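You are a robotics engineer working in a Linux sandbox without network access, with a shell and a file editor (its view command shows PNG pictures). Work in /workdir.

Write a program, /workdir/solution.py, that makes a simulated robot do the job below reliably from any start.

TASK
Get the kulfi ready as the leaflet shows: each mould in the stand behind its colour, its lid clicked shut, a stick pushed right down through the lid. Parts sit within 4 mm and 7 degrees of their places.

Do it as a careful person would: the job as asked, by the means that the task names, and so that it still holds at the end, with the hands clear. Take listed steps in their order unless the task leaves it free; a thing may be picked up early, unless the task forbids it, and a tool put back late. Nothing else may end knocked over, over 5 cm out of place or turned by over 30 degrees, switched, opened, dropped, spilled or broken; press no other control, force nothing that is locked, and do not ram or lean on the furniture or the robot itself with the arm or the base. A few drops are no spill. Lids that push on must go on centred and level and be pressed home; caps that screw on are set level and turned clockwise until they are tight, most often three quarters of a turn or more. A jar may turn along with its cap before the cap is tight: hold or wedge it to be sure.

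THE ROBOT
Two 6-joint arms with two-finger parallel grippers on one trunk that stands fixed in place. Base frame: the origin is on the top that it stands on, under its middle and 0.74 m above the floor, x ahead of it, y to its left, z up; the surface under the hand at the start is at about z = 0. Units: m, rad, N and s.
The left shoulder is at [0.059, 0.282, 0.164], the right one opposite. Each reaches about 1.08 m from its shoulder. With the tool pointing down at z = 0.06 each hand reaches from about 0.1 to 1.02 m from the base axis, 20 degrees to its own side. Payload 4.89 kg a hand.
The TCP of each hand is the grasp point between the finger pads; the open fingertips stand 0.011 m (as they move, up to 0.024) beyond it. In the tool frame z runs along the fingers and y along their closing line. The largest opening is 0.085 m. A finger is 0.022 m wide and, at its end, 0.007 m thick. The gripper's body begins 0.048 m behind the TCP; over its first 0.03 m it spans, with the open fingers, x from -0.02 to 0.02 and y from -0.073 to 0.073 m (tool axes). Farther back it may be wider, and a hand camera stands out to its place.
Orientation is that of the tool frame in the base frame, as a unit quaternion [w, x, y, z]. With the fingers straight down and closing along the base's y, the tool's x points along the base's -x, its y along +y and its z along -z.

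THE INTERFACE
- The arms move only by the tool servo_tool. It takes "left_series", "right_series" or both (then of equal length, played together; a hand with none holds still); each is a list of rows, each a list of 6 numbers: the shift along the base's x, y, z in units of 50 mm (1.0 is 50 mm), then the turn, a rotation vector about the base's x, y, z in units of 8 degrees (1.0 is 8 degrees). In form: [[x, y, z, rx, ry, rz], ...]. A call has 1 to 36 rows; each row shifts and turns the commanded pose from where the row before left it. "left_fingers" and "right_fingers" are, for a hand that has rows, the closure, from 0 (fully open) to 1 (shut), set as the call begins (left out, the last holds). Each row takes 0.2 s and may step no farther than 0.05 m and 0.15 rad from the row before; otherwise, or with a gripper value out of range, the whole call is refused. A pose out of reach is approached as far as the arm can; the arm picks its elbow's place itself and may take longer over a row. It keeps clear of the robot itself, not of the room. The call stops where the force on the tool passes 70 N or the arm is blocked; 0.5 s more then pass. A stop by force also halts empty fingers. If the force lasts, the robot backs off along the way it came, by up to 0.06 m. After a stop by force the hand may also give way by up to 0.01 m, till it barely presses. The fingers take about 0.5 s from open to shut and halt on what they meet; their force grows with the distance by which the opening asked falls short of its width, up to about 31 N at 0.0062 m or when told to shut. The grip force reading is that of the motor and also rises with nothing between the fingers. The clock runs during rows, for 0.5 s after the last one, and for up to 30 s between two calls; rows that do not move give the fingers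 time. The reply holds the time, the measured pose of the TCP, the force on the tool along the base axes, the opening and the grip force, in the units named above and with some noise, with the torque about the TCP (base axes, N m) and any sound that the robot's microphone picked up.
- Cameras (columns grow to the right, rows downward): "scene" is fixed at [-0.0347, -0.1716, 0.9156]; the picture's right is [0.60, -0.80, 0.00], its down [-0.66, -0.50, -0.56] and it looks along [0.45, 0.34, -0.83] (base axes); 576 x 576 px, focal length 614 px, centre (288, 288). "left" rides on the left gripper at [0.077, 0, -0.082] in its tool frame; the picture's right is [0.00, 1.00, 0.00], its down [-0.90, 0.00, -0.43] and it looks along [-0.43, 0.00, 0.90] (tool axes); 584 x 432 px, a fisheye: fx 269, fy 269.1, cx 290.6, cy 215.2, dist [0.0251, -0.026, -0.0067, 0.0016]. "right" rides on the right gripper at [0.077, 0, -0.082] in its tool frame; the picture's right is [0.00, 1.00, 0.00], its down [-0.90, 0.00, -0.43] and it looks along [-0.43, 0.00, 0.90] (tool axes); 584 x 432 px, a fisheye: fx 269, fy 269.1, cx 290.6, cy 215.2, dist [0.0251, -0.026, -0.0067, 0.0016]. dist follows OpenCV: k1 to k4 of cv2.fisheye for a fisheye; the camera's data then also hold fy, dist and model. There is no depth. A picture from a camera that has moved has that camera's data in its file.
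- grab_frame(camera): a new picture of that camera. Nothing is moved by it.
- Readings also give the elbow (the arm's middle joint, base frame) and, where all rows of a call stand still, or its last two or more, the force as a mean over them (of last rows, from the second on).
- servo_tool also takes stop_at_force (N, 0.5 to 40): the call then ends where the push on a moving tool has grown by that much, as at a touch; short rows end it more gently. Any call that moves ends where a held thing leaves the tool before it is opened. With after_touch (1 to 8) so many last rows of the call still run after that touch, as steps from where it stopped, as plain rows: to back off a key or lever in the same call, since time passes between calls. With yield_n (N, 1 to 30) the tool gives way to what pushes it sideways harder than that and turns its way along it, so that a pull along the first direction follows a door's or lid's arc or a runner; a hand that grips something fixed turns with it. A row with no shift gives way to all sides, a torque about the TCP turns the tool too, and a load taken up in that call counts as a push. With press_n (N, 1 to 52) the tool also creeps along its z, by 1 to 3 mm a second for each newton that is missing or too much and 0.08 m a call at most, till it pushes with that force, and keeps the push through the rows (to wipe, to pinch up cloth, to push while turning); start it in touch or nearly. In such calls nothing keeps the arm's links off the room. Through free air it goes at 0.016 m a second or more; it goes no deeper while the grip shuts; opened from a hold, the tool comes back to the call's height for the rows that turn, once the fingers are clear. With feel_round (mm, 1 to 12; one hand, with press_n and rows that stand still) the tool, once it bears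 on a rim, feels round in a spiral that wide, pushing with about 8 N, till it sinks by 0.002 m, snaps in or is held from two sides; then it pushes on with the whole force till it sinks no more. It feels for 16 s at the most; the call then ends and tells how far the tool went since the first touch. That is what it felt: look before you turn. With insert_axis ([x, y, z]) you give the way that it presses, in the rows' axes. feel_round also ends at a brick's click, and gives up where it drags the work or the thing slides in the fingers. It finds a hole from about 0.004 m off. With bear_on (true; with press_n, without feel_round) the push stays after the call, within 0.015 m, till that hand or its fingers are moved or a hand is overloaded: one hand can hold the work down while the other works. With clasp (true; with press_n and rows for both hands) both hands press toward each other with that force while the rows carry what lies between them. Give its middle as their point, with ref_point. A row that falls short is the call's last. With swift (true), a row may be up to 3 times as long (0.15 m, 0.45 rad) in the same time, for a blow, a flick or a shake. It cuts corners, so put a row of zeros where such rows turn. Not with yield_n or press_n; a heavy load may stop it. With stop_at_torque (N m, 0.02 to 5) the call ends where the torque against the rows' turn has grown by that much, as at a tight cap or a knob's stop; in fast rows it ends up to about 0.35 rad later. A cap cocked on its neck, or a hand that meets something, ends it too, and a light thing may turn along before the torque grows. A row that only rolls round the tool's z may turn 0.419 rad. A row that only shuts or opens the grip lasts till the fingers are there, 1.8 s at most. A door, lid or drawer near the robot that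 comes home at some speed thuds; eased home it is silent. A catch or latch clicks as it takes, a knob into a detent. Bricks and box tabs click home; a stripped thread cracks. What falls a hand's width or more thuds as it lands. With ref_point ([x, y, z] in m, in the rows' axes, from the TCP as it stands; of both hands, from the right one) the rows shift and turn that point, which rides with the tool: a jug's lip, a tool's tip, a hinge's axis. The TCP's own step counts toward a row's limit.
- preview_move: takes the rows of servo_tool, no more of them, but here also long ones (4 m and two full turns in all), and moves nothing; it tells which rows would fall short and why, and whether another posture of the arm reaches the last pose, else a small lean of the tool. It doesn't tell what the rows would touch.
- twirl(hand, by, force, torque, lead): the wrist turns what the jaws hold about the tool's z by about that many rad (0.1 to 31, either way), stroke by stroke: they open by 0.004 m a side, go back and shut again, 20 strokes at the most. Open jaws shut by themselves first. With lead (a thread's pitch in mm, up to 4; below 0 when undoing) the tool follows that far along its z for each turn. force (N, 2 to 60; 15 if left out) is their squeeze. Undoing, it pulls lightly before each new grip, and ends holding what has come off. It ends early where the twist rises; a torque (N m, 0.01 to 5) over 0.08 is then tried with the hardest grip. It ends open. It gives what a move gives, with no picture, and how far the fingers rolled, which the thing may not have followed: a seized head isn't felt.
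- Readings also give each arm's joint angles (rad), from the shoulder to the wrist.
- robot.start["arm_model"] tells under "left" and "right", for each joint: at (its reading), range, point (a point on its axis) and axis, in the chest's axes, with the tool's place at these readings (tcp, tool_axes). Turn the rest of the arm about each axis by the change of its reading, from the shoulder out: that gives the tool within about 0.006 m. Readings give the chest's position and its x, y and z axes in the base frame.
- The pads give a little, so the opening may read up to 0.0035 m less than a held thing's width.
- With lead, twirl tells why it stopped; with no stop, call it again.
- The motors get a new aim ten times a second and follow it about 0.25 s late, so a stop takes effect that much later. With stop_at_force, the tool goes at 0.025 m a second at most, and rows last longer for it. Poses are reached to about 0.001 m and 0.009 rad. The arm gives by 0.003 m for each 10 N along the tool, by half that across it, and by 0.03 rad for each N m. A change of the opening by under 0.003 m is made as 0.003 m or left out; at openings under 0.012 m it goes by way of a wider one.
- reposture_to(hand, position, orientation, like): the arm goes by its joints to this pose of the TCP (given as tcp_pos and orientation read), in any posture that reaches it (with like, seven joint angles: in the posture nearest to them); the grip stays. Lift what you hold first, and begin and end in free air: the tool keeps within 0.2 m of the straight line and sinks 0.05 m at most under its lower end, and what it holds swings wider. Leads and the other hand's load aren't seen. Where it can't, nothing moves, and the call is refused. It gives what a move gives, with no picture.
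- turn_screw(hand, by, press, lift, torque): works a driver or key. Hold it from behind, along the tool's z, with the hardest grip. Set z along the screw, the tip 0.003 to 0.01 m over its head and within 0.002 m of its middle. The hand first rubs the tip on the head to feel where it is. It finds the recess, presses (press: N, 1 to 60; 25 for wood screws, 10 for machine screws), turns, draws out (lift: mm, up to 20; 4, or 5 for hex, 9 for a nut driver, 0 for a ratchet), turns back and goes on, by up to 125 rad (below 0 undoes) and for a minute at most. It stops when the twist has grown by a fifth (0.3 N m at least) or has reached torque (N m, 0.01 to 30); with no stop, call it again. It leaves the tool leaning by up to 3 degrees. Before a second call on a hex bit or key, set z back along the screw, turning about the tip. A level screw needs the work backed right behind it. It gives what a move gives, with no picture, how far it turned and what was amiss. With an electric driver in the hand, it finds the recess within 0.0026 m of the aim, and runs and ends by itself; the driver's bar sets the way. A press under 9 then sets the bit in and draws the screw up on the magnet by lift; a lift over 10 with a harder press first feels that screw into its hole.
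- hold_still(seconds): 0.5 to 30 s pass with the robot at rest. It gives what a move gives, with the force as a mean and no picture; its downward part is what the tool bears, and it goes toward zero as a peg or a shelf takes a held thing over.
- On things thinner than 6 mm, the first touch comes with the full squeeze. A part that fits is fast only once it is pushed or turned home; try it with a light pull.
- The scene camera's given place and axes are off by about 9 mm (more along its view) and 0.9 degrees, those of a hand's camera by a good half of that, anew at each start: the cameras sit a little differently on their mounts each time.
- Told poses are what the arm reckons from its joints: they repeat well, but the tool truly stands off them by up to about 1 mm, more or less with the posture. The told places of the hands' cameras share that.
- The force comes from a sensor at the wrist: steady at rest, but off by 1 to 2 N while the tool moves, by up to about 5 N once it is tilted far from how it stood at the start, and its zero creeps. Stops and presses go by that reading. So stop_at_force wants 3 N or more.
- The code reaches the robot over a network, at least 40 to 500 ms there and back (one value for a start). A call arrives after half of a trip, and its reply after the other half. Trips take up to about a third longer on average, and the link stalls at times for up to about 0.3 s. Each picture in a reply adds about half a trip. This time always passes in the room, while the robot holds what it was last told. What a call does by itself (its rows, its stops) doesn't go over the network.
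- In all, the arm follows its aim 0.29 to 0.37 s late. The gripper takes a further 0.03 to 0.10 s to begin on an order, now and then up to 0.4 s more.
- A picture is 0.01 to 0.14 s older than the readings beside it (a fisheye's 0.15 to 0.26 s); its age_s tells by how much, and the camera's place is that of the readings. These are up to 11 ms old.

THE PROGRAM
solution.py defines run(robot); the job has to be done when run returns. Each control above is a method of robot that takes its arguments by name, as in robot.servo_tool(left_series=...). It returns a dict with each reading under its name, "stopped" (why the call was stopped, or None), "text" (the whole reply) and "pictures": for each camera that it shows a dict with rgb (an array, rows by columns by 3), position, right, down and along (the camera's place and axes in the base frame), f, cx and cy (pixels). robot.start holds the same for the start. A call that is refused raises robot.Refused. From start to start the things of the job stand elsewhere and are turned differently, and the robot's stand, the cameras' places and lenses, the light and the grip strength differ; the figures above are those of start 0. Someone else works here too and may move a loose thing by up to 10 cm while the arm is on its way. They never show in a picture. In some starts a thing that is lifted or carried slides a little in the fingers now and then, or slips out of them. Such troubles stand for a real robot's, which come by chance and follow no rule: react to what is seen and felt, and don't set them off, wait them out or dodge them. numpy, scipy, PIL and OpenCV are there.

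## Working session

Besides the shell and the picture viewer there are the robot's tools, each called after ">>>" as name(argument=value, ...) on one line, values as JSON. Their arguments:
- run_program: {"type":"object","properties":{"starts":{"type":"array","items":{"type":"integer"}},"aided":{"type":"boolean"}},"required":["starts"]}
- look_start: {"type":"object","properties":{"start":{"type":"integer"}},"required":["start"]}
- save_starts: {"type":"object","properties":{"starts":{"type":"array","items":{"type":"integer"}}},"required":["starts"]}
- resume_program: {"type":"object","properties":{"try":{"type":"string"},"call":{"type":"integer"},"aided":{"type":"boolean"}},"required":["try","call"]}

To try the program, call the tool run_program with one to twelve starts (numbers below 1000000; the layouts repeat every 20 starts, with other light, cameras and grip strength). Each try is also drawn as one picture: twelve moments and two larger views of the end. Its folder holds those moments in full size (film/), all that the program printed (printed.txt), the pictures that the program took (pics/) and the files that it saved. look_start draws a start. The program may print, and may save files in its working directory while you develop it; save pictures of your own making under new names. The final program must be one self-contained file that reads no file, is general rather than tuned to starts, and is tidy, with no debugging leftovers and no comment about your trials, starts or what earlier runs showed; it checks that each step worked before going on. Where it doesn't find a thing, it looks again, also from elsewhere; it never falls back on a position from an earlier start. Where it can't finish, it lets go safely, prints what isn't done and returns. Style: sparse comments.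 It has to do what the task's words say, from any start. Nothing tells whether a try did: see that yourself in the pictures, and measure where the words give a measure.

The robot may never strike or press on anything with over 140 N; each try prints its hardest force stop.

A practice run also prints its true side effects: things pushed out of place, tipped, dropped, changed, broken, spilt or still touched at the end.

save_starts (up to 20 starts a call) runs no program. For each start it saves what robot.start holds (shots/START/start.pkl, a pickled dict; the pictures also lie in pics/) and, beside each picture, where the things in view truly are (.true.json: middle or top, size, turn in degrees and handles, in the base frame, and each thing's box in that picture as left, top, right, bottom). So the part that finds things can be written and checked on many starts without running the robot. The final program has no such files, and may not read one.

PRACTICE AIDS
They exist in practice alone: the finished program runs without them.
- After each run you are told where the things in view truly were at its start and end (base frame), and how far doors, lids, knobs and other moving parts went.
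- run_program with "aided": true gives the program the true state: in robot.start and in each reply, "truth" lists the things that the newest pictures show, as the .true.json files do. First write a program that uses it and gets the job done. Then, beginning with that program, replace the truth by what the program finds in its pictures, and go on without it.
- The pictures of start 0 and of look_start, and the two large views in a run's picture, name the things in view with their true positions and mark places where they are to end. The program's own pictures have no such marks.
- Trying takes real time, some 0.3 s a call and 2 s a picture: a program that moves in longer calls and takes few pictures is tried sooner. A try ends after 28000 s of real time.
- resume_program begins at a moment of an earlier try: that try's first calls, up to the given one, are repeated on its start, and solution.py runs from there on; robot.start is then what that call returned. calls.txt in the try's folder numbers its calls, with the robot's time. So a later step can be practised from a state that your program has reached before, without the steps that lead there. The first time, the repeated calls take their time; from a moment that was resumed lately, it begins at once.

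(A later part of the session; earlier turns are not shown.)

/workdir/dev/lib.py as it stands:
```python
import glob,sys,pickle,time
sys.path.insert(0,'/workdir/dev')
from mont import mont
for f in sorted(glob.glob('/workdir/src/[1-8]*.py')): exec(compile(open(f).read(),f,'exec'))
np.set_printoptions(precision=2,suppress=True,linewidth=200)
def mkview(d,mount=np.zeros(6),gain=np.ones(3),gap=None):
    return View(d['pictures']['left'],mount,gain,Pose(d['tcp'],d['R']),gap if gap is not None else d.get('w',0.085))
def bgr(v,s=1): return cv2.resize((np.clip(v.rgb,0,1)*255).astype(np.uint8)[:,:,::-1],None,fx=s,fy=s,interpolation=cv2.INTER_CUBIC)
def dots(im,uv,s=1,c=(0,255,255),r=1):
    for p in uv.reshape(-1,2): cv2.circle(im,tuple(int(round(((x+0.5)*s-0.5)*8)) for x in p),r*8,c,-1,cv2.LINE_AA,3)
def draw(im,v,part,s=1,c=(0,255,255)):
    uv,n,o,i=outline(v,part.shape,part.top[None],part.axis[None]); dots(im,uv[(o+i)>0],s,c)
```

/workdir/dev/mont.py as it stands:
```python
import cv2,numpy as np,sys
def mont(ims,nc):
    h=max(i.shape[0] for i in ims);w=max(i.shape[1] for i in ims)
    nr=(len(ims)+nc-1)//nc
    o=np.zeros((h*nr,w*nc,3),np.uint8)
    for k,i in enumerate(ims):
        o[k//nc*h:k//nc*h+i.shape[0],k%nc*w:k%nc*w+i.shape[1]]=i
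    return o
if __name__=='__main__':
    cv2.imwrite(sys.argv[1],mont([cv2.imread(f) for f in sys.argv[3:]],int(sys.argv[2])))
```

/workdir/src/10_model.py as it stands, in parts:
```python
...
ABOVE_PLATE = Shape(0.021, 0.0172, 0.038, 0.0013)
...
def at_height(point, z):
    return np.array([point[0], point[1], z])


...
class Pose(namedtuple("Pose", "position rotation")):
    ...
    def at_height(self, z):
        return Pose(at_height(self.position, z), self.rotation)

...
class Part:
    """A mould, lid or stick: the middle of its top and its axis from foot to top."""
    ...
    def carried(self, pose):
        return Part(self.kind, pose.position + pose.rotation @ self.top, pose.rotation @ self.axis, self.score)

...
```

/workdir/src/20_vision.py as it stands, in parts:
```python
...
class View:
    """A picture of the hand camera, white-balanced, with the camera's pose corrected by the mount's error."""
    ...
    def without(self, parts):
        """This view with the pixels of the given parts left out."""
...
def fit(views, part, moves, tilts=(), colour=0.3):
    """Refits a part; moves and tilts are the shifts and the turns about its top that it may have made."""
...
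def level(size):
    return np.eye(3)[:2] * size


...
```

>>> run_program(starts=[0], aided=true)

```text
start 0: the program ran to its end; ended at 352 s after 305 calls; force stops 0; side effects: kulfi rose1 lid is still touched; picture: runs/006_start0/film.png
truly, at the start (base frame, m): kulfi stand middle [0.317, 0.206, 0.022], turned -100.0 degrees; green mould middle [0.398, 0.467, 0.046], turned -89.0 degrees; bamboo stick middle [0.427, 0.029, 0.064], turned -90.0 degrees; green mould middle [0.287, 0.541, 0.046], turned -89.0 degrees; bamboo stick middle [0.427, -0.007, 0.064], turned -90.0 degrees; orange mould middle [0.289, 0.389, 0.046], turned -89.0 degrees; bamboo stick middle [0.427, -0.043, 0.064], turned -90.0 degrees; orange mould middle [0.397, 0.543, 0.046], turned -89.0 degrees; bamboo stick middle [0.427, -0.079, 0.064], turned -90.0 degrees; pink mould middle [0.288, 0.465, 0.046], turned -89.0 degrees; bamboo stick middle [0.427, -0.115, 0.064], turned -90.0 degrees; pink mould middle [0.41, 0.388, 0.046], turned 38.0 degrees; bamboo stick middle [0.427, -0.151, 0.064], turned -90.0 degrees; mould lid middle [0.259, 0.019, 0.016], turned 90.0 degrees; mould lid middle [0.259, -0.061, 0.016], turned 90.0 degrees; mould lid middle [0.259, -0.141, 0.016], turned 90.0 degrees
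truly, at the end (base frame, m): kulfi stand middle [0.317, 0.206, 0.022], turned -100.0 degrees; green mould middle [0.375, 0.273, 0.045], turned -89.0 degrees; bamboo stick middle [0.427, 0.029, 0.064], turned -90.0 degrees; green mould middle [0.305, 0.286, 0.045], turned -89.0 degrees; bamboo stick middle [0.427, -0.007, 0.064], turned -90.0 degrees; orange mould middle [0.36, 0.2, 0.045], turned -89.0 degrees; bamboo stick middle [0.427, -0.043, 0.064], turned -90.0 degrees; orange mould middle [0.291, 0.212, 0.045], turned -89.0 degrees; bamboo stick middle [0.427, -0.079, 0.064], turned -90.0 degrees; pink mould middle [0.277, 0.138, 0.045], turned -89.0 degrees; bamboo stick middle [0.427, -0.115, 0.064], turned -90.0 degrees; pink mould middle [0.348, 0.125, 0.045], turned 34.0 degrees; bamboo stick middle [0.427, -0.151, 0.064], turned -90.0 degrees; mould lid middle [0.305, 0.286, 0.079], turned 90.0 degrees; mould lid middle [0.291, 0.212, 0.079], turned 105.0 degrees; mould lid middle [0.259, -0.141, 0.016], turned 90.0 degrees
lid ('orange', 0) the lid doesn't go over the rim
lid ('pink', 0) the lid doesn't go over the rim
lid ('pink', 0) the lid doesn't go over the rim
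lid ('pink', 0) the lid doesn't go over the rim
```

```bash
cd /workdir && cut -c1-260 runs/006_start0/log.txt | sed -n 1,105p
```

```text
>> prepare [] call 0
      #2 t5 rows3  -> (572.8 283.0 379.8) w85.2 g0 F[-0.1, -0.3, -0.1]  
      #4 t8 rows13  -> (290.2 130.1 360.3) w85.2 g0 F[-0.2, -0.5, 0.0]  
    LOOK V0 P[(290.2 130.1 360.3) lean0,-0 tw0] held None bamboo stick [0.427, 0.029, 0.064] t0 z[0.009, 0.119] | kulfi stand [0.317, 0.206, 0.022] t0 z[0.0, 0.044]
    find_lids [V0, 0.022] -> [lid[(261.4 14.9 22.0) tilt0.0 s0.78], lid[(341.6 14.9 22.0) tilt0.0 s0.78], lid[(261.7 -65.9 22.0) tilt0.0 s0.77], lid[(342.4 -65.8 22.0) tilt0.0 s0.76], lid[(261.4 -145.9 22.0) tilt0.0 s0.74], lid[(342.1 -145.8 22.0) tilt0.0 s0.7
>> calibrate [(301.6 -65.9 0.0)] call 5
      #7 t12 rows11  -> (321.8 -66.5 270.3) w85.2 g0 F[-0.3, -1.0, 0.8]  
    LOOK V1 P[(321.8 -66.5 270.3) lean0,-0 tw0] held None bamboo stick [0.427, -0.079, 0.064] t0 z[0.009, 0.119] | bamboo stick [0.427, -0.043, 0.064] t0 z[0.009, 0.119]
      #10 t16 rows19  -> (302.5 -85.3 159.9) w85.2 g0 F[0.0, -0.2, 0.4]  
    LOOK V2 P[(302.5 -85.3 159.9) lean0,-0 tw-90] held None mould lid [0.259, -0.061, 0.016] t0 z[0.009, 0.022] | bamboo stick [0.427, -0.079, 0.064] t0 z[0.009, 0.119]
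      #13 t22 rows25  -> (302.4 -46.9 159.6) w85.2 g0 F[0.0, -0.7, 0.0]  
    LOOK V3 P[(302.4 -46.9 159.6) lean-0,-0 tw80] held None mould lid [0.259, -0.061, 0.016] t0 z[0.009, 0.022] | bamboo stick [0.427, -0.043, 0.064] t0 z[0.009, 0.119]
      #16 t27 rows16  -> (302.5 -66.3 109.8) w85.2 g0 F[-0.6, 0.0, 0.5]  
    LOOK V4 P[(302.5 -66.3 109.8) lean0,-0 tw0] held None mould lid [0.259, -0.061, 0.016] t0 z[0.009, 0.022] | mould lid [0.259, -0.141, 0.016] t0 z[0.009, 0.022]
      #19 t30 rows10  -> (402.0 -16.2 200.3) w85.2 g0 F[0.1, -0.8, 0.6]  
    LOOK V5 P[(402.0 -16.2 200.3) lean0,-0 tw25] held None bamboo stick [0.427, -0.007, 0.064] t0 z[0.009, 0.119] | bamboo stick [0.427, -0.043, 0.064] t0 z[0.009, 0.119]
      #22 t32 rows9  -> (402.1 -116.2 199.8) w85.2 g0 F[-0.1, -0.7, 0.2]  
    LOOK V6 P[(402.1 -116.2 199.8) lean-0,0 tw-25] held None bamboo stick [0.427, -0.115, 0.064] t0 z[0.009, 0.119] | bamboo stick [0.427, -0.151, 0.064] t0 z[0.009, 0.119]
    find_lids [V1, 0.022] -> [lid[(261.2 -145.8 22.0) tilt0.0 s0.80], lid[(260.7 -65.4 22.0) tilt0.0 s0.80], lid[(260.7 15.2 22.0) tilt0.0 s0.79], lid[(341.6 16.2 22.0) tilt0.0 s0.79], lid[(341.1 -64.6 22.0) tilt0.0 s0.79], lid[(342.0 -145.9 22.0) tilt0.0 s0.7
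    calibrate [[V1, V2, V3, V4, V5, V6], [lid[(261.2 -145.8 22.0) tilt0.0 s0.80], lid[(260.7 -65.4 22.0) tilt0.0 s0.80], lid[(260.7 15.2 22.0) tilt0.0 s0.79], lid[(341.6 16.2 22.0) tilt0.0 s0.79], lid[(341.1 -64.6 22.0) tilt0.0 s0.79], lid[(342.0 -145.9 22.0) 
    calibrate  -> [V1, V2, V3, V4, V5, V6] 4.6s
    find_stand [V0] -> Stand[316.0 207.0 260.0 s0.95] 
    fit_stand [V0, Stand[316.0 207.0 260.0 s0.95]] -> Stand[316.5 207.9 259.6 s0.69] 
    find_lids [V1, 0.022] -> [lid[(260.4 -140.5 22.0) tilt0.0 s0.80], lid[(260.0 -60.6 22.0) tilt0.0 s0.80], lid[(260.1 19.6 22.0) tilt0.0 s0.79], lid[(340.6 20.5 22.0) tilt0.0 s0.79], lid[(339.8 -60.0 22.0) tilt0.0 s0.79], lid[(340.5 -140.6 22.0) tilt0.0 s0.7
    find_standing_sticks [[V1, V5, V6], (300.2 -60.3 22.0)] -> [stick[(427.0 28.7 119.0) tilt0.0 s0.64], stick[(428.7 -78.8 119.0) tilt0.0 s0.62], stick[(428.6 -151.0 119.0) tilt0.0 s0.56], stick[(427.8 -114.6 119.0) tilt0.0 s0.56], stick[(428.8 -42.1 119.0) t
    find_standing_moulds [V0] -> [orange[(396.1 542.6 83.0) tilt0.0 s0.77], orange[(290.3 389.1 83.0) tilt0.0 s0.71], green[(287.1 541.5 83.0) tilt0.0 s0.65], pink[(409.1 388.4 83.0) tilt0.0 s0.64], green[(397.2 466.7 83.0) tilt0.0 s0.62], pink[(287.8 463.8 83
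>> pick [green[(397.2 466.7 83.0) tilt0.0 s0.62]] call 23
>> plan_grasp [green[(397.2 466.7 83.0) tilt0.0 s0.62]] call 23
    plan_grasp  -> G[[0. 1. 0.] 0 0.062] 
      #26 t44 rows20  -> (431.6 465.6 123.1) w62.4 g0 F[-0.7, -0.5, 0.3]  
    LOOK V7 P[(431.6 465.6 123.1) lean0,0 tw0] held None green mould [0.398, 0.467, 0.046] t0 z[0.009, 0.083] | pink mould [0.41, 0.388, 0.046] t0 z[0.009, 0.083]
    fit [[V7], green[(397.2 466.7 83.0) tilt0.0 s0.62]] -> green[(398.5 468.1 83.0) tilt0.0 s0.73] 
      #29 t46 rows5  -> (398.6 467.8 115.5) w62.4 g0 F[0.2, -0.8, 0.2]  
      #30 t48 rows9 {'stop_at_force': 5} -> (398.7 467.7 79.3) w62.4 g0 F[-0.1, -0.8, 0.6]  
    LOOK V8 P[(398.7 467.7 79.3) lean0,0 tw0] held None green mould [0.398, 0.467, 0.046] t0 z[0.009, 0.083] | orange mould [0.397, 0.543, 0.046] t0 z[0.009, 0.083]
    fit [[V7, V8], green[(398.5 468.1 83.0) tilt0.0 s0.73]] -> green[(398.0 468.0 83.4) tilt0.0 s0.60] 
      #32 t50 rows4  -> (398.7 467.7 79.6) w42.0 g30 F[-0.2, -0.8, 0.6]  
>> seat_mould [[green, 0]] call 32
>> plan_placing [(374.3 273.6 82.0), [green, 0], 0.06, 0] call 32
    plan_placing  -> P[(375.0 273.6 78.2) lean0,-0 tw0] 
      #35 t53 rows13  -> (374.7 273.0 138.4) w42.0 g30 F[-0.1, -0.5, -0.4]  
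    LOOK V9 P[(374.7 273.0 138.4) lean0,-0 tw0] held green[(0.7 0.0 -3.8) tilt0.1 s0.60] green mould [0.374, 0.273, 0.105] t0 z[0.068, 0.142] | kulfi stand [0.317, 0.206, 0.022] t0 z[0.0, 0.044]
>> check_hold [V9] call 36
    fit [[V9], green[(374.0 273.0 142.2) tilt0.1 s0.60]] -> green[(374.3 273.0 142.0) tilt1.0 s0.61] 
    check_hold  -> green[(374.3 273.0 142.0) tilt1.0 s0.61] 
    fit_stand [V9, Stand[316.5 207.9 259.6 s0.69]] -> Stand[317.2 207.6 259.8 s0.68] 
      #38 t56 rows5  -> (376.0 272.8 124.1) w42.0 g30 F[-0.4, -0.2, 0.0]  
      #39 t58 rows12 {'stop_at_force': 5} -> (375.3 272.8 78.5) w42.0 g31 F[-0.1, -0.3, 1.6] stopped in row 12 (left hand): the force on the tool changed by as muc 
>> release [0.045] call 39
      #40 t60 rows4  -> (375.3 272.8 78.5) w55.9 g0 F[-0.1, -0.3, 1.0]  
      #41 t62 rows5  -> (375.3 273.0 123.6) w55.9 g0 F[-0.2, -0.8, -0.1]  
      #43 t64 rows5  -> (411.4 273.4 132.8) w55.9 g0 F[-0.1, -0.5, 0.4]  
    LOOK V10 P[(411.4 273.4 132.8) lean-0,-1 tw-0] held None green mould [0.375, 0.273, 0.045] t1 z[0.008, 0.082] | pink mould [0.41, 0.388, 0.046] t0 z[0.009, 0.083]
    fit [[V10], green[(374.8 273.4 82.0) tilt0.0 s0.00]] -> green[(374.4 273.2 82.0) tilt0.0 s0.67] 
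>> pick [green[(287.1 541.5 83.0) tilt0.0 s0.65]] call 44
>> plan_grasp [green[(287.1 541.5 83.0) tilt0.0 s0.65]] call 44
    plan_grasp  -> G[[0. 1. 0.] 0 0.062] 
      #47 t67 rows12  -> (321.9 541.1 123.1) w62.1 g0 F[-0.2, -0.3, 0.6]  
    LOOK V11 P[(321.9 541.1 123.1) lean0,-0 tw-0] held None green mould [0.287, 0.541, 0.046] t0 z[0.009, 0.083] | orange mould [0.397, 0.543, 0.046] t0 z[0.009, 0.083]
    fit [[V11], green[(287.1 541.5 83.0) tilt0.0 s0.65]] -> green[(287.4 541.7 83.0) tilt0.0 s0.76] 
      #50 t69 rows5  -> (287.7 541.4 115.0) w62.1 g0 F[-0.1, -0.7, 0.4]  
      #51 t72 rows9 {'stop_at_force': 5} -> (288.2 542.0 78.9) w62.1 g0 F[-0.6, -0.7, 1.0]  
    LOOK V12 P[(288.2 542.0 78.9) lean0,0 tw-0] held None green mould [0.287, 0.541, 0.046] t0 z[0.009, 0.083] | pink mould [0.288, 0.465, 0.046] t0 z[0.009, 0.083]
    fit [[V11, V12], green[(287.4 541.7 83.0) tilt0.0 s0.76]] -> green[(287.3 541.6 82.4) tilt0.0 s0.56] 
      #53 t74 rows4  -> (288.2 541.9 79.3) w41.7 g30 F[-0.3, -0.6, 1.0]  
>> seat_mould [[green, 1]] call 53
>> plan_placing [(303.9 286.2 82.0), [green, 1], 0.06, 0] call 53
    plan_placing  -> P[(304.8 286.2 78.9) lean0,-0 tw0] 
      #56 t77 rows15  -> (305.1 286.2 138.8) w41.7 g30 F[-0.5, -0.7, 0.1]  
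    LOOK V13 P[(305.1 286.2 138.8) lean-0,-0 tw-0] held green[(0.9 0.0 -3.1) tilt0.0 s0.56] green mould [0.303, 0.286, 0.106] t0 z[0.068, 0.143] | green mould [0.375, 0.273, 0.045] t1 z[0.008, 0.082]
>> check_hold [V13] call 57
    fit [[V13], green[(304.2 286.2 141.9) tilt0.1 s0.56]] -> green[(303.8 286.2 142.5) tilt1.3 s0.65] 
    check_hold  -> green[(303.8 286.2 142.5) tilt1.3 s0.65] 
    fit_stand [V13, Stand[317.2 207.6 259.8 s0.68]] -> Stand[317.0 207.7 259.7 s0.65] 
      #59 t79 rows5  -> (305.4 286.8 124.5) w41.7 g31 F[-0.6, -0.6, 0.1]  
      #60 t82 rows12 {'stop_at_force': 5} -> (305.3 286.6 78.1) w41.7 g30 F[-0.1, -1.2, 1.3] stopped in row 12 (left hand): the force on the tool changed by as muc 
>> release [0.045] call 60
      #61 t84 rows4  -> (305.2 286.6 78.1) w55.9 g0 F[-0.4, -1.2, 0.8]  
      #62 t86 rows5  -> (305.1 286.5 123.6) w55.9 g0 F[-0.7, -1.0, -0.1]  
      #64 t88 rows5  -> (341.1 285.6 133.5) w55.9 g0 F[-0.9, -0.7, 0.4]  
    LOOK V14 P[(341.1 285.6 133.5) lean0,-1 tw-0] held None green mould [0.375, 0.273, 0.045] t1 z[0.008, 0.082] | green mould [0.304, 0.286, 0.045] t0 z[0.008, 0.082]
    fit [[V14], green[(303.8 286.3 82.0) tilt0.0 s0.00]] -> green[(305.1 286.4 82.0) tilt0.0 s0.62] 
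>> pick [orange[(290.3 389.1 83.0) tilt0.0 s0.71]] call 65
>> plan_grasp [orange[(290.3 389.1 83.0) tilt0.0 s0.71]] call 65
    plan_grasp  -> G[[0. 1. 0.] 0 0.062] 
      #68 t90 rows7  -> (324.8 388.9 123.4) w62.1 g0 F[-0.1, -0.6, 1.2]  
    LOOK V15 P[(324.8 388.9 123.4) lean-0,0 tw-0] held None orange mould [0.289, 0.389, 0.046] t0 z[0.009, 0.083] | pink mould [0.288, 0.465, 0.046] t0 z[0.009, 0.083]
    fit [[V15], orange[(290.3 389.1 83.0) tilt0.0 s0.71]] -> orange[(289.6 390.5 83.0) tilt0.0 s0.73] 
      #71 t92 rows5  -> (289.7 390.4 114.8) w62.1 g0 F[0.2, -0.9, 0.9]  
      #72 t94 rows9 {'stop_at_force': 5} -> (289.6 390.6 79.2) w62.1 g0 F[-0.8, -0.3, 0.8]  
    LOOK V16 P[(289.6 390.6 79.2) lean-0,0 tw-0] held None orange mould [0.289, 0.389, 0.046] t0 z[0.009, 0.083] | pink mould [0.288, 0.465, 0.046] t0 z[0.009, 0.083]
    fit [[V15, V16], orange[(289.6 390.5 83.0) tilt0.0 s0.73]] -> orange[(289.1 390.6 83.3) tilt0.0 s0.58] 
      #74 t97 rows4  -> (289.7 390.6 79.5) w42.0 g31 F[-1.1, -0.8, 3.6]  
>> seat_mould [[orange, 0]] call 74
>> plan_placing [(361.3 199.6 82.0), [orange, 0], 0.06, 0] call 74
    plan_placing  -> P[(361.9 199.6 78.2) lean-0,-0 tw-0] 
      #77 t100 rows14  -> (361.2 199.5 137.5) w42.0 g31 F[-0.3, -0.2, 0.3]  
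    LOOK V17 P[(361.2 199.5 137.5) lean-0,-0 tw-0] held orange[(0.6 0.0 -3.8) tilt0.2 s0.58] orange mould [0.361, 0.199, 0.104] t1 z[0.067, 0.141] | green mould [0.375, 0.273, 0.045] t1 z[0.008, 0.082]
>> check_hold [V17] call 78
    fit [[V17], orange[(360.6 199.5 141.3) tilt0.1 s0.58]] -> orange[(360.6 199.5 141.1) tilt1.0 s0.61] 
    check_hold  -> orange[(360.6 199.5 141.1) tilt1.0 s0.61] 
    fit_stand [V17, Stand[317.0 207.7 259.7 s0.65]] -> Stand[316.8 207.5 259.8 s0.69] 
      #80 t102 rows5  -> (361.4 199.3 125.1) w42.0 g31 F[-0.3, -0.3, 0.1]  
      #81 t105 rows12 {'stop_at_force': 5} -> (362.1 199.6 78.6) w41.7 g30 F[-0.6, -0.3, 1.3] stopped in row 12 (left hand): the force on the tool changed by as muc 
>> release [0.045] call 81
```

```bash
cd /workdir && awk '/>> pick \[lid/{p=1} p' runs/006_start0/log.txt | grep -v "plan_\|>> check_hold\|check_hold  ->" | cut -c1-215 | head -150
```

```text
>> pick [lid[(340.6 20.5 22.0) tilt0.0 s0.79]] call 150
      #154 t189 rows12  -> (365.1 44.9 62.2) w68.0 g0 F[-0.3, -0.7, 0.8]  
    LOOK V31 P[(365.1 44.9 62.2) lean0,0 tw45] held None bamboo stick [0.427, 0.029, 0.064] t0 z[0.009, 0.119] | bamboo stick [0.427, -0.007, 0.064] t0 z[0.009, 0.119]
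    fit [[V31], lid[(340.6 20.5 22.0) tilt0.0 s0.79]] -> lid[(339.9 19.4 22.0) tilt0.0 s0.78] 
      #157 t191 rows7  -> (339.7 19.5 54.0) w68.0 g0 F[-0.3, -0.5, 0.4]  
      #158 t193 rows6 {'stop_at_force': 5} -> (339.6 19.3 31.4) w68.0 g0 F[-0.7, -0.4, 0.4]  
    LOOK V32 P[(339.6 19.3 31.4) lean0,0 tw45] held None mould lid [0.259, 0.019, 0.016] t0 z[0.009, 0.022] | bamboo stick [0.427, 0.029, 0.064] t0 z[0.009, 0.119]
    fit [[V31, V32], lid[(339.9 19.4 22.0) tilt0.0 s0.78]] -> lid[(339.9 19.4 22.1) tilt0.0 s0.67] 
      #160 t195 rows4  -> (339.6 19.3 31.5) w47.6 g31 F[-0.7, -0.5, 0.6]  
>> shut_lid [[green, 0]] call 160
      #163 t198 rows13  -> (416.8 272.7 129.8) w47.6 g31 F[-0.6, -0.5, 0.1]  
    LOOK V33 P[(416.8 272.7 129.8) lean0,-0 tw0] held lid[(-0.3 0.0 9.4) tilt0.1 s0.67] green mould [0.375, 0.273, 0.045] t0 z[0.008, 0.082] | orange mould [0.362, 0.199, 0.045] t0 z[0.008, 0.082]
    fit [[V33], lid[(417.1 272.7 120.4) tilt0.1 s0.67]] -> lid[(417.4 272.7 119.8) tilt1.8 s0.40] 
    fit [[V33], green[(374.7 273.1 82.0) tilt0.0 s0.00]] -> green[(375.9 272.9 82.0) tilt0.0 s0.64] 
      #166 t201 rows6  -> (374.5 273.0 112.7) w47.6 g31 F[-0.4, -0.4, 1.0]  
      #167 t202 rows6 {'stop_at_force': 5} -> (375.4 272.6 95.9) w47.6 g30 F[-0.7, 0.1, 1.6] stopped in row 6 (left hand): the force on the tool changed by as much 
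      #168 t204 rows5  -> (375.9 272.6 95.6) w47.6 g31 F[-3.6, 0.9, 14.5]  
      #169 t205 rows2  -> (375.8 272.7 95.8) w47.6 g31 F[-1.0, 0.2, 1.3]  
>> release [0.03] call 169
      #170 t207 rows4  -> (375.8 272.6 95.8) w61.5 g0 F[-0.9, 0.1, 0.7]  
      #171 t208 rows4  -> (375.3 272.5 125.9) w61.5 g0 F[0.1, -0.3, -0.2]  
>> press [(375.9 272.9 85.0), [green, 0]] call 171
      #173 t210 rows4  -> (375.3 272.5 125.9) w0.0 g25 F[0.1, -0.3, -0.3]  
      #175 t212 rows5  -> (376.1 272.4 120.7) w0.0 g25 F[-0.2, -0.4, 0.1]  
      #176 t214 rows8 {'stop_at_force': 5} -> (376.5 272.6 110.6) w0.0 g21 F[0.5, -0.2, 2.0] stopped in row 5 (left hand): the force on the tool changed by as much snap
    press  -> 0.08657 
      #177 t216 rows7  -> (376.5 272.8 110.4) w0.0 g21 F[-5.4, -2.6, 25.0]  
      #178 t217 rows2  -> (375.8 273.3 110.6) w0.0 g21 F[0.0, -1.0, 0.6]  
      #179 t218 rows3  -> (376.0 273.3 130.5) w0.0 g24 F[-0.2, -0.4, 0.1]  
>> pick [lid[(260.1 19.6 22.0) tilt0.0 s0.79]] call 179
      #182 t222 rows12  -> (293.7 19.7 62.0) w68.3 g0 F[-0.7, -0.8, 0.7]  
    LOOK V34 P[(293.7 19.7 62.0) lean-0,0 tw-0] held None mould lid [0.259, 0.019, 0.016] t0 z[0.009, 0.022] | mould lid [0.259, -0.061, 0.016] t0 z[0.009, 0.022]
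    fit [[V34], lid[(260.1 19.6 22.0) tilt0.0 s0.79]] -> lid[(259.4 19.6 22.0) tilt0.0 s0.76] 
      #185 t224 rows5  -> (258.7 19.8 54.1) w68.3 g0 F[-0.3, -0.6, 1.3]  
      #186 t226 rows6 {'stop_at_force': 5} -> (259.2 19.4 31.5) w68.3 g0 F[-0.4, -0.1, 1.2]  
    LOOK V35 P[(259.2 19.4 31.5) lean-0,0 tw-0] held None mould lid [0.259, 0.019, 0.016] t0 z[0.009, 0.022] | mould lid [0.259, -0.061, 0.016] t0 z[0.009, 0.022]
    fit [[V34, V35], lid[(259.4 19.6 22.0) tilt0.0 s0.76]] -> lid[(259.5 19.7 22.0) tilt0.0 s0.69] 
      #188 t227 rows4  -> (259.2 19.4 31.6) w47.9 g30 F[-0.3, -0.4, 1.2]  
>> shut_lid [[green, 1]] call 188
      #191 t231 rows13  -> (344.9 285.5 129.8) w47.9 g31 F[0.0, -0.7, 0.0]  
    LOOK V36 P[(344.9 285.5 129.8) lean0,0 tw-0] held lid[(-0.3 0.0 9.6) tilt0.2 s0.69] mould lid [0.345, 0.285, 0.114] t0 z[0.107, 0.12] | green mould [0.375, 0.273, 0.045] t0 z[0.008, 0.082]
    fit [[V36], lid[(345.2 285.5 120.2) tilt0.1 s0.69]] -> lid[(345.5 285.5 120.5) tilt3.6 s0.51] 
    fit [[V36], green[(303.8 286.0 82.0) tilt0.0 s0.00]] -> green[(305.2 286.3 82.0) tilt0.0 s0.64] 
      #194 t233 rows6  -> (303.3 286.5 112.0) w47.9 g31 F[-0.4, -0.3, 0.5]  
      #195 t235 rows6 {'stop_at_force': 5} -> (303.6 286.6 96.0) w47.9 g31 F[-0.6, -0.9, 0.7] stopped in row 5 (left hand): the force on the tool changed by as much 
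      #196 t236 rows5  -> (304.0 286.4 95.6) w47.9 g31 F[-3.3, -0.7, 12.0]  
      #197 t238 rows2  -> (304.2 286.6 96.5) w47.9 g31 F[-1.2, -0.8, 0.8]  
>> release [0.03] call 197
      #198 t239 rows4  -> (304.2 286.6 96.4) w62.1 g0 F[-1.0, -0.8, 0.8]  
      #199 t241 rows4  -> (304.0 286.4 126.6) w62.1 g0 F[-0.7, -0.7, -0.2]  
>> press [(305.2 286.3 85.0), [green, 1]] call 199
      #201 t243 rows4  -> (304.0 286.3 126.5) w0.0 g23 F[-0.5, -0.7, 0.0]  
      #203 t244 rows5  -> (304.8 285.9 121.4) w0.0 g23 F[-0.2, -1.0, 0.6]  
      #204 t246 rows8 {'stop_at_force': 5} -> (305.0 286.0 110.5) w0.0 g21 F[-0.5, -0.4, 1.8] stopped in row 5 (left hand): the force on the tool changed by as much 
    press  -> 0.08647 
      #205 t248 rows7  -> (304.9 285.7 109.1) w0.0 g21 F[-8.9, 0.6, 24.4]  snap
      #206 t249 rows2  -> (304.8 285.7 109.3) w0.0 g21 F[-0.6, -0.4, 1.1]  
      #207 t251 rows3  -> (305.0 285.8 129.6) w0.0 g22 F[-0.6, -0.2, 0.1]  
>> pick [lid[(339.8 -60.0 22.0) tilt0.0 s0.79]] call 207
      #210 t254 rows14  -> (374.1 -59.9 62.2) w68.0 g0 F[-0.3, -0.5, 0.6]  
    LOOK V37 P[(374.1 -59.9 62.2) lean-0,0 tw0] held None bamboo stick [0.427, -0.043, 0.064] t0 z[0.009, 0.119] | bamboo stick [0.427, -0.079, 0.064] t0 z[0.009, 0.119]
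    fit [[V37], lid[(339.8 -60.0 22.0) tilt0.0 s0.79]] -> lid[(339.6 -60.3 22.0) tilt0.0 s0.79] 
      #213 t256 rows5  -> (339.4 -60.4 54.2) w68.0 g0 F[-0.5, -0.5, 1.2]  
      #214 t258 rows6 {'stop_at_force': 5} -> (339.3 -60.3 31.4) w68.0 g0 F[-0.6, -0.4, 1.1]  
    LOOK V38 P[(339.3 -60.3 31.4) lean-0,0 tw0] held None mould lid [0.259, -0.061, 0.016] t0 z[0.009, 0.022] | bamboo stick [0.427, -0.043, 0.064] t0 z[0.009, 0.119]
    fit [[V37, V38], lid[(339.6 -60.3 22.0) tilt0.0 s0.79]] -> lid[(339.5 -60.5 22.1) tilt0.0 s0.72] 
      #216 t260 rows4  -> (339.3 -60.3 31.6) w47.9 g31 F[-0.2, -0.3, 0.9]  
>> shut_lid [[orange, 0]] call 216
      #220 t264 rows13  -> (401.4 209.8 129.4) w47.9 g31 F[-0.9, -0.8, 0.5]  
    LOOK V39 P[(401.4 209.8 129.4) lean-0,1 tw15] held lid[(-0.3 0.0 9.5) tilt0.3 s0.72] orange mould [0.362, 0.199, 0.045] t0 z[0.008, 0.082] | green mould [0.375, 0.273, 0.045] t0 z[0.008, 0.082]
    fit [[V39], lid[(401.6 209.9 119.9) tilt0.2 s0.72]] -> lid[(403.2 210.3 117.7) tilt0.3 s0.58] 
    fit [[V39], orange[(361.2 199.3 82.0) tilt0.0 s0.00]] -> orange[(361.0 199.3 82.0) tilt0.0 s0.72] 
      #223 t266 rows6  -> (359.3 198.7 114.1) w47.9 g31 F[-0.4, -0.6, 0.3]  
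      #224 t267 rows6 {'stop_at_force': 5} -> (359.7 198.6 104.0) w47.9 g31 F[0.0, -0.4, 0.3] stopped in row 4 (left hand): the force on the tool changed by as much 
!! shut_lid the lid doesn't go over the rim
>> recover [] call 224
      #225 t269 rows4  -> (359.4 198.6 164.4) w47.9 g31 F[0.1, -0.1, 0.3]  
>> shut_lid [[orange, 0]] call 225
      #228 t271 rows7  -> (400.6 199.4 131.9) w47.9 g31 F[-0.6, -0.3, 0.7]  
    LOOK V40 P[(400.6 199.4 131.9) lean-0,1 tw-0] held lid[(-2.0 0.0 11.7) tilt0.8 s0.58] orange mould [0.361, 0.199, 0.045] t0 z[0.008, 0.082] | green mould [0.375, 0.273, 0.045] t0 z[0.008, 0.082]
    fit [[V40], lid[(402.5 199.3 120.2) tilt0.3 s0.58]] -> lid[(401.2 199.3 120.7) tilt8.1 s0.48] 
    fit [[V40], orange[(361.2 199.3 82.0) tilt0.0 s0.00]] -> orange[(361.2 199.8 82.0) tilt0.0 s0.74] 
      #231 t273 rows6  -> (361.7 200.2 114.7) w47.9 g31 F[0.0, 0.2, 0.8]  
      #232 t275 rows6 {'stop_at_force': 5} -> (362.4 200.0 95.5) w47.9 g30 F[-0.1, 0.3, 1.4] stopped in row 6 (left hand): the force on the tool changed by as much 
      #233 t277 rows5  -> (363.2 199.5 95.3) w47.9 g31 F[-2.3, 0.7, 14.7]  
      #234 t278 rows2  -> (362.9 199.6 95.6) w47.9 g31 F[-0.5, 0.4, 1.7]  
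>> release [0.03] call 234
      #235 t279 rows4  -> (362.9 199.6 95.6) w62.1 g0 F[0.1, 0.2, 0.1]  
      #236 t281 rows4  -> (363.2 199.7 125.5) w62.1 g0 F[-0.5, 0.4, -0.7]  
>> press [(361.2 199.8 85.0), [orange, 0]] call 236
      #238 t283 rows4  -> (363.2 199.7 125.4) w0.0 g25 F[-0.5, 0.4, -0.6]  
      #240 t285 rows6  -> (360.7 200.0 120.4) w0.0 g25 F[0.2, -0.5, 0.4]  
      #241 t286 rows8 {'stop_at_force': 5} -> (362.0 199.4 110.5) w0.0 g21 F[-0.1, -0.6, 2.3] stopped in row 4 (left hand): the force on the tool changed by as much 
    press  -> 0.08647 
      #242 t288 rows7  -> (362.2 199.4 109.1) w0.0 g21 F[-1.8, 0.5, 22.1]  snap
      #243 t290 rows2  -> (361.3 199.3 109.4) w0.0 g20 F[0.2, -0.6, 1.6]  
      #244 t291 rows3  -> (360.7 199.5 129.5) w0.0 g25 F[-0.4, -0.6, 0.6]  
>> pick [lid[(260.0 -60.6 22.0) tilt0.0 s0.80]] call 244
      #247 t294 rows12  -> (295.1 -60.5 61.8) w68.3 g0 F[-0.3, -0.2, 0.4]  
    LOOK V41 P[(295.1 -60.5 61.8) lean-0,0 tw0] held None mould lid [0.259, -0.061, 0.016] t0 z[0.009, 0.022] | mould lid [0.259, -0.141, 0.016] t0 z[0.009, 0.022]
    fit [[V41], lid[(260.0 -60.6 22.0) tilt0.0 s0.80]] -> lid[(259.5 -60.5 22.0) tilt0.0 s0.77] 
      #250 t296 rows5  -> (260.1 -61.0 53.8) w68.3 g0 F[-0.5, -0.1, 1.0]  
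      #251 t298 rows6 {'stop_at_force': 5} -> (259.8 -60.7 32.1) w68.3 g0 F[-0.1, -0.7, 0.5]  
    LOOK V42 P[(259.8 -60.7 32.1) lean-0,0 tw0] held None mould lid [0.259, -0.061, 0.016] t0 z[0.009, 0.022] | mould lid [0.259, -0.141, 0.016] t0 z[0.009, 0.022]
    fit [[V41, V42], lid[(259.5 -60.5 22.0) tilt0.0 s0.77]] -> lid[(259.6 -60.6 22.1) tilt0.0 s0.71] 
      #253 t300 rows4  -> (259.9 -60.7 32.2) w47.9 g31 F[0.1, 0.0, 3.5]  
>> shut_lid [[orange, 1]] call 253
      #258 t304 rows14  -> (331.9 223.1 129.9) w47.9 g30 F[-0.6, -0.3, 0.5]  
    LOOK V43 P[(331.9 223.1 129.9) lean-0,0 tw15] held lid[(0.2 0.0 10.1) tilt0.3 s0.71] mould lid [0.331, 0.223, 0.113] t0 z[0.107, 0.12] | mould lid [0.305, 0.286, 0.079] t0 z[0.072, 0.085]
    fit [[V43], lid[(331.6 223.0 119.8) tilt0.1 s0.71]] -> lid[(332.3 223.1 118.5) tilt0.4 s0.54] 
    fit [[V43], orange[(290.4 212.2 82.0) tilt0.0 s0.00]] -> orange[(290.5 212.8 82.0) tilt0.0 s0.72] 
      #261 t306 rows6  -> (290.7 213.0 114.4) w47.9 g30 F[-0.4, 0.1, 0.7]  
      #262 t308 rows6 {'stop_at_force': 5} -> (291.1 212.8 95.4) w47.9 g31 F[-0.4, -0.4, -0.2] stopped in row 6 (left hand): the force on the tool changed by as much snap
      #263 t310 rows5  -> (291.8 212.5 94.9) w47.9 g31 F[-2.1, 0.3, 11.8]  
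      #264 t311 rows2  -> (291.8 212.4 95.7) w47.9 g31 F[-0.3, -0.5, -0.1]  
>> release [0.03] call 264
      #265 t312 rows4  -> (291.8 212.4 95.7) w62.1 g0 F[-0.3, -0.4, 0.8]  
      #266 t314 rows4  -> (291.7 212.6 126.4) w62.1 g0 F[0.1, -0.5, 0.3]  
>> pick [lid[(340.5 -140.6 22.0) tilt0.0 s0.78]] call 266
      #269 t318 rows15  -> (374.5 -140.6 62.7) w68.0 g0 F[0.1, 0.0, 0.9]  
    LOOK V44 P[(374.5 -140.6 62.7) lean0,-0 tw0] held None bamboo stick [0.427, -0.151, 0.064] t0 z[0.009, 0.119] | bamboo stick [0.427, -0.115, 0.064] t0 z[0.009, 0.119]
    fit [[V44], lid[(340.5 -140.6 22.0) tilt0.0 s0.78]] -> lid[(339.7 -140.4 22.0) tilt0.0 s0.77] 
      #272 t320 rows5  -> (339.7 -140.3 54.1) w68.0 g0 F[-0.7, -0.4, 0.3]  
      #273 t322 rows6 {'stop_at_force': 5} -> (339.9 -140.3 31.3) w68.0 g0 F[0.0, -0.2, 1.3]  
    LOOK V45 P[(339.9 -140.3 31.3) lean0,-0 tw-0] held None mould lid [0.259, -0.141, 0.016] t0 z[0.009, 0.022] | bamboo stick [0.427, -0.151, 0.064] t0 z[0.009, 0.119]
    fit [[V44, V45], lid[(339.7 -140.4 22.0) tilt0.0 s0.77]] -> lid[(339.8 -140.4 21.7) tilt0.0 s0.70] 
      #275 t323 rows4  -> (339.9 -140.3 31.5) w47.9 g31 F[0.1, -0.2, 1.5]  
>> shut_lid [[pink, 0]] call 275
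      #279 t327 rows14  -> (388.2 136.2 129.9) w47.9 g31 F[-0.3, -1.0, 0.1]  
    LOOK V46 P[(388.2 136.2 129.9) lean0,-0 tw15] held lid[(0.2 0.0 9.8) tilt0.1 s0.70] pink mould [0.348, 0.125, 0.045] t0 z[0.008, 0.082] | orange mould [0.36, 0.2, 0.045] t0 z[0.008, 0.082]
    fit [[V46], lid[(388.1 136.2 120.1) tilt0.2 s0.70]] -> lid[(389.3 136.5 118.4) tilt0.5 s0.56] 
    fit [[V46], pink[(347.8 125.5 82.0) tilt0.0 s0.00]] -> pink[(348.0 125.7 82.0) tilt0.0 s0.62] 
      #282 t329 rows6  -> (347.1 125.1 114.8) w47.9 g31 F[-0.3, -0.4, 0.8]  
      #283 t331 rows6 {'stop_at_force': 5} -> (347.1 125.2 103.9) w47.9 g30 F[-0.1, -0.4, -0.3] stopped in row 5 (left hand): the force on the tool changed by as much 
!! shut_lid the lid doesn't go over the rim
>> recover [] call 283
      #284 t332 rows4  -> (346.9 125.7 164.5) w47.9 g31 F[0.1, -0.7, 0.1]  
>> shut_lid [[pink, 0]] call 284
      #288 t335 rows6  -> (387.1 136.1 131.8) w47.9 g31 F[-0.2, -0.4, 0.9]  
    LOOK V47 P[(387.1 136.1 131.8) lean0,-0 tw15] held lid[(-1.0 0.0 11.5) tilt0.1 s0.56] pink mould [0.348, 0.125, 0.045] t0 z[0.008, 0.082] | orange mould [0.36, 0.2, 0.045] t0 z[0.008, 0.082]
    fit [[V47], lid[(388.2 136.4 120.3) tilt0.3 s0.56]] -> lid[(387.6 136.2 120.6) tilt8.1 s0.54] 
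    fit [[V47], pink[(347.8 125.5 82.0) tilt0.0 s0.00]] -> pink[(347.6 125.4 82.0) tilt0.0 s0.61] 
      #291 t337 rows6  -> (348.7 126.0 114.2) w47.9 g31 F[0.1, -0.2, 0.6]  
      #292 t338 rows6 {'stop_at_force': 5} -> (348.9 125.8 102.8) w47.9 g30 F[0.2, 0.2, -0.3] stopped in row 5 (left hand): the force on the tool changed by as much 
!! shut_lid the lid doesn't go over the rim
>> recover [] call 292
      #293 t340 rows4  -> (348.4 126.4 163.3) w47.9 g31 F[0.8, -0.1, 0.0]  
>> shut_lid [[pink, 0]] call 293
      #297 t343 rows9  -> (383.0 116.4 131.2) w47.9 g31 F[0.2, 0.2, -0.2]  
    LOOK V48 P[(383.0 116.4 131.2) lean2,7 tw-15] held lid[(-0.5 -0.0 11.2) tilt7.8 s0.54] pink mould [0.348, 0.125, 0.045] t0 z[0.008, 0.082] | bamboo stick [0.427, 0.029, 0.064] t0 z[0.009, 0.119]
```

```bash
cd /workdir && cat >> dev/lib.py <<'EOF'
def load(run):
    return pickle.load(open(glob.glob('/workdir/runs/%s/shots.pkl'%run)[0],'rb'))
def view(S,k,mount=None,gain=None):
    d=S[k]; pic=dict(d['pic']); pic['rgb']=cv2.imdecode(np.frombuffer(pic.pop('png'),np.uint8),1)
    v=View(pic,S[-1]['mount'] if mount is None else mount,S[-1]['gain'] if gain is None else gain,Pose(d['tcp'],d['R']),d['w']); v.n=k
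    v.held=d['held'] and Part(*d['held']); v.truth=d['truth']; return v
def tile(v,im=None,s=2,box=(170,410,130,390)):
    im=bgr(v,s) if im is None else im
    im=im[int(box[2]*s):int(box[3]*s),int(box[0]*s):int(box[1]*s)].copy(); cv2.putText(im,'V%d'%v.n,(5,20),0,0.7,(0,255,255),2); return im
EOF
cat > dev/sv.py <<'EOF'
from lib import *
# sv.py run cols mode ids...
S=load(sys.argv[1]); full=sys.argv[3]=='f'
cv2.imwrite('dev/m1.png',mont([tile(view(S,int(k)),s=1,box=(0,584,0,432)) if full else tile(view(S,int(k)),s=1.6) for k in sys.argv[4:]],int(sys.argv[2])))
EOF
python3 dev/sv.py 006_start0 4 c 32 33 36 39 40 43 46 48
```

```text
(no output)
```

View /workdir/dev/m1.png

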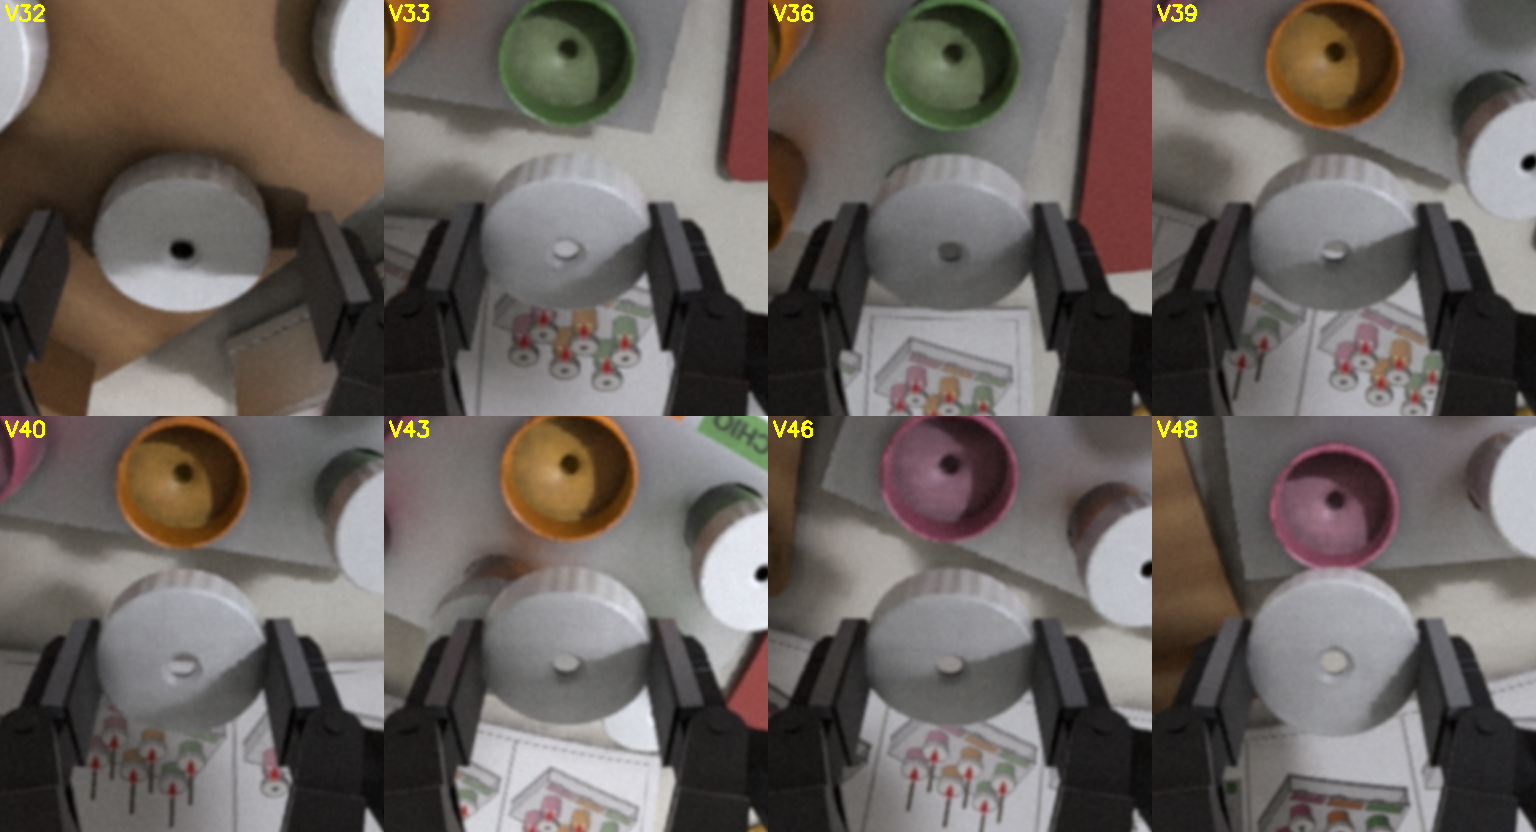

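```bash
cd /workdir && cat > dev/t9.py <<'EOF'
from lib import *
S=load('006_start0'); ims=[]
for k in (33,39,43,46):
    v=view(S,k); p=v.held.carried(v.pose)
    im=bgr(v,4); im=(np.clip(im.astype(float)*1.4,0,255)).astype(np.uint8)
    im[cv2.resize(v.free,None,fx=4,fy=4)<0.5,0]+=40
    draw(im,v,p,4,(0,255,255))
    m=[t for t in v.truth if t['name'].endswith('mould')]; m=min(m,key=lambda t:np.linalg.norm(np.array(t['centre'][:2])-(v.pose.position+v.pose.rotation@[0.04,0,0])[:2]))
    q=fit([v.without([p])],Part(m['name'].split()[0],at_height(m['centre'],0.082),shape=ABOVE_PLATE),level(0.002)); draw(im,v,q,4,(255,0,0))
    ims.append(tile(v,im,4,(225,345,115,335)))
cv2.imwrite('dev/m1.png',mont(ims,4))
EOF
python3 dev/t9.py
```

```text
(no output)
```

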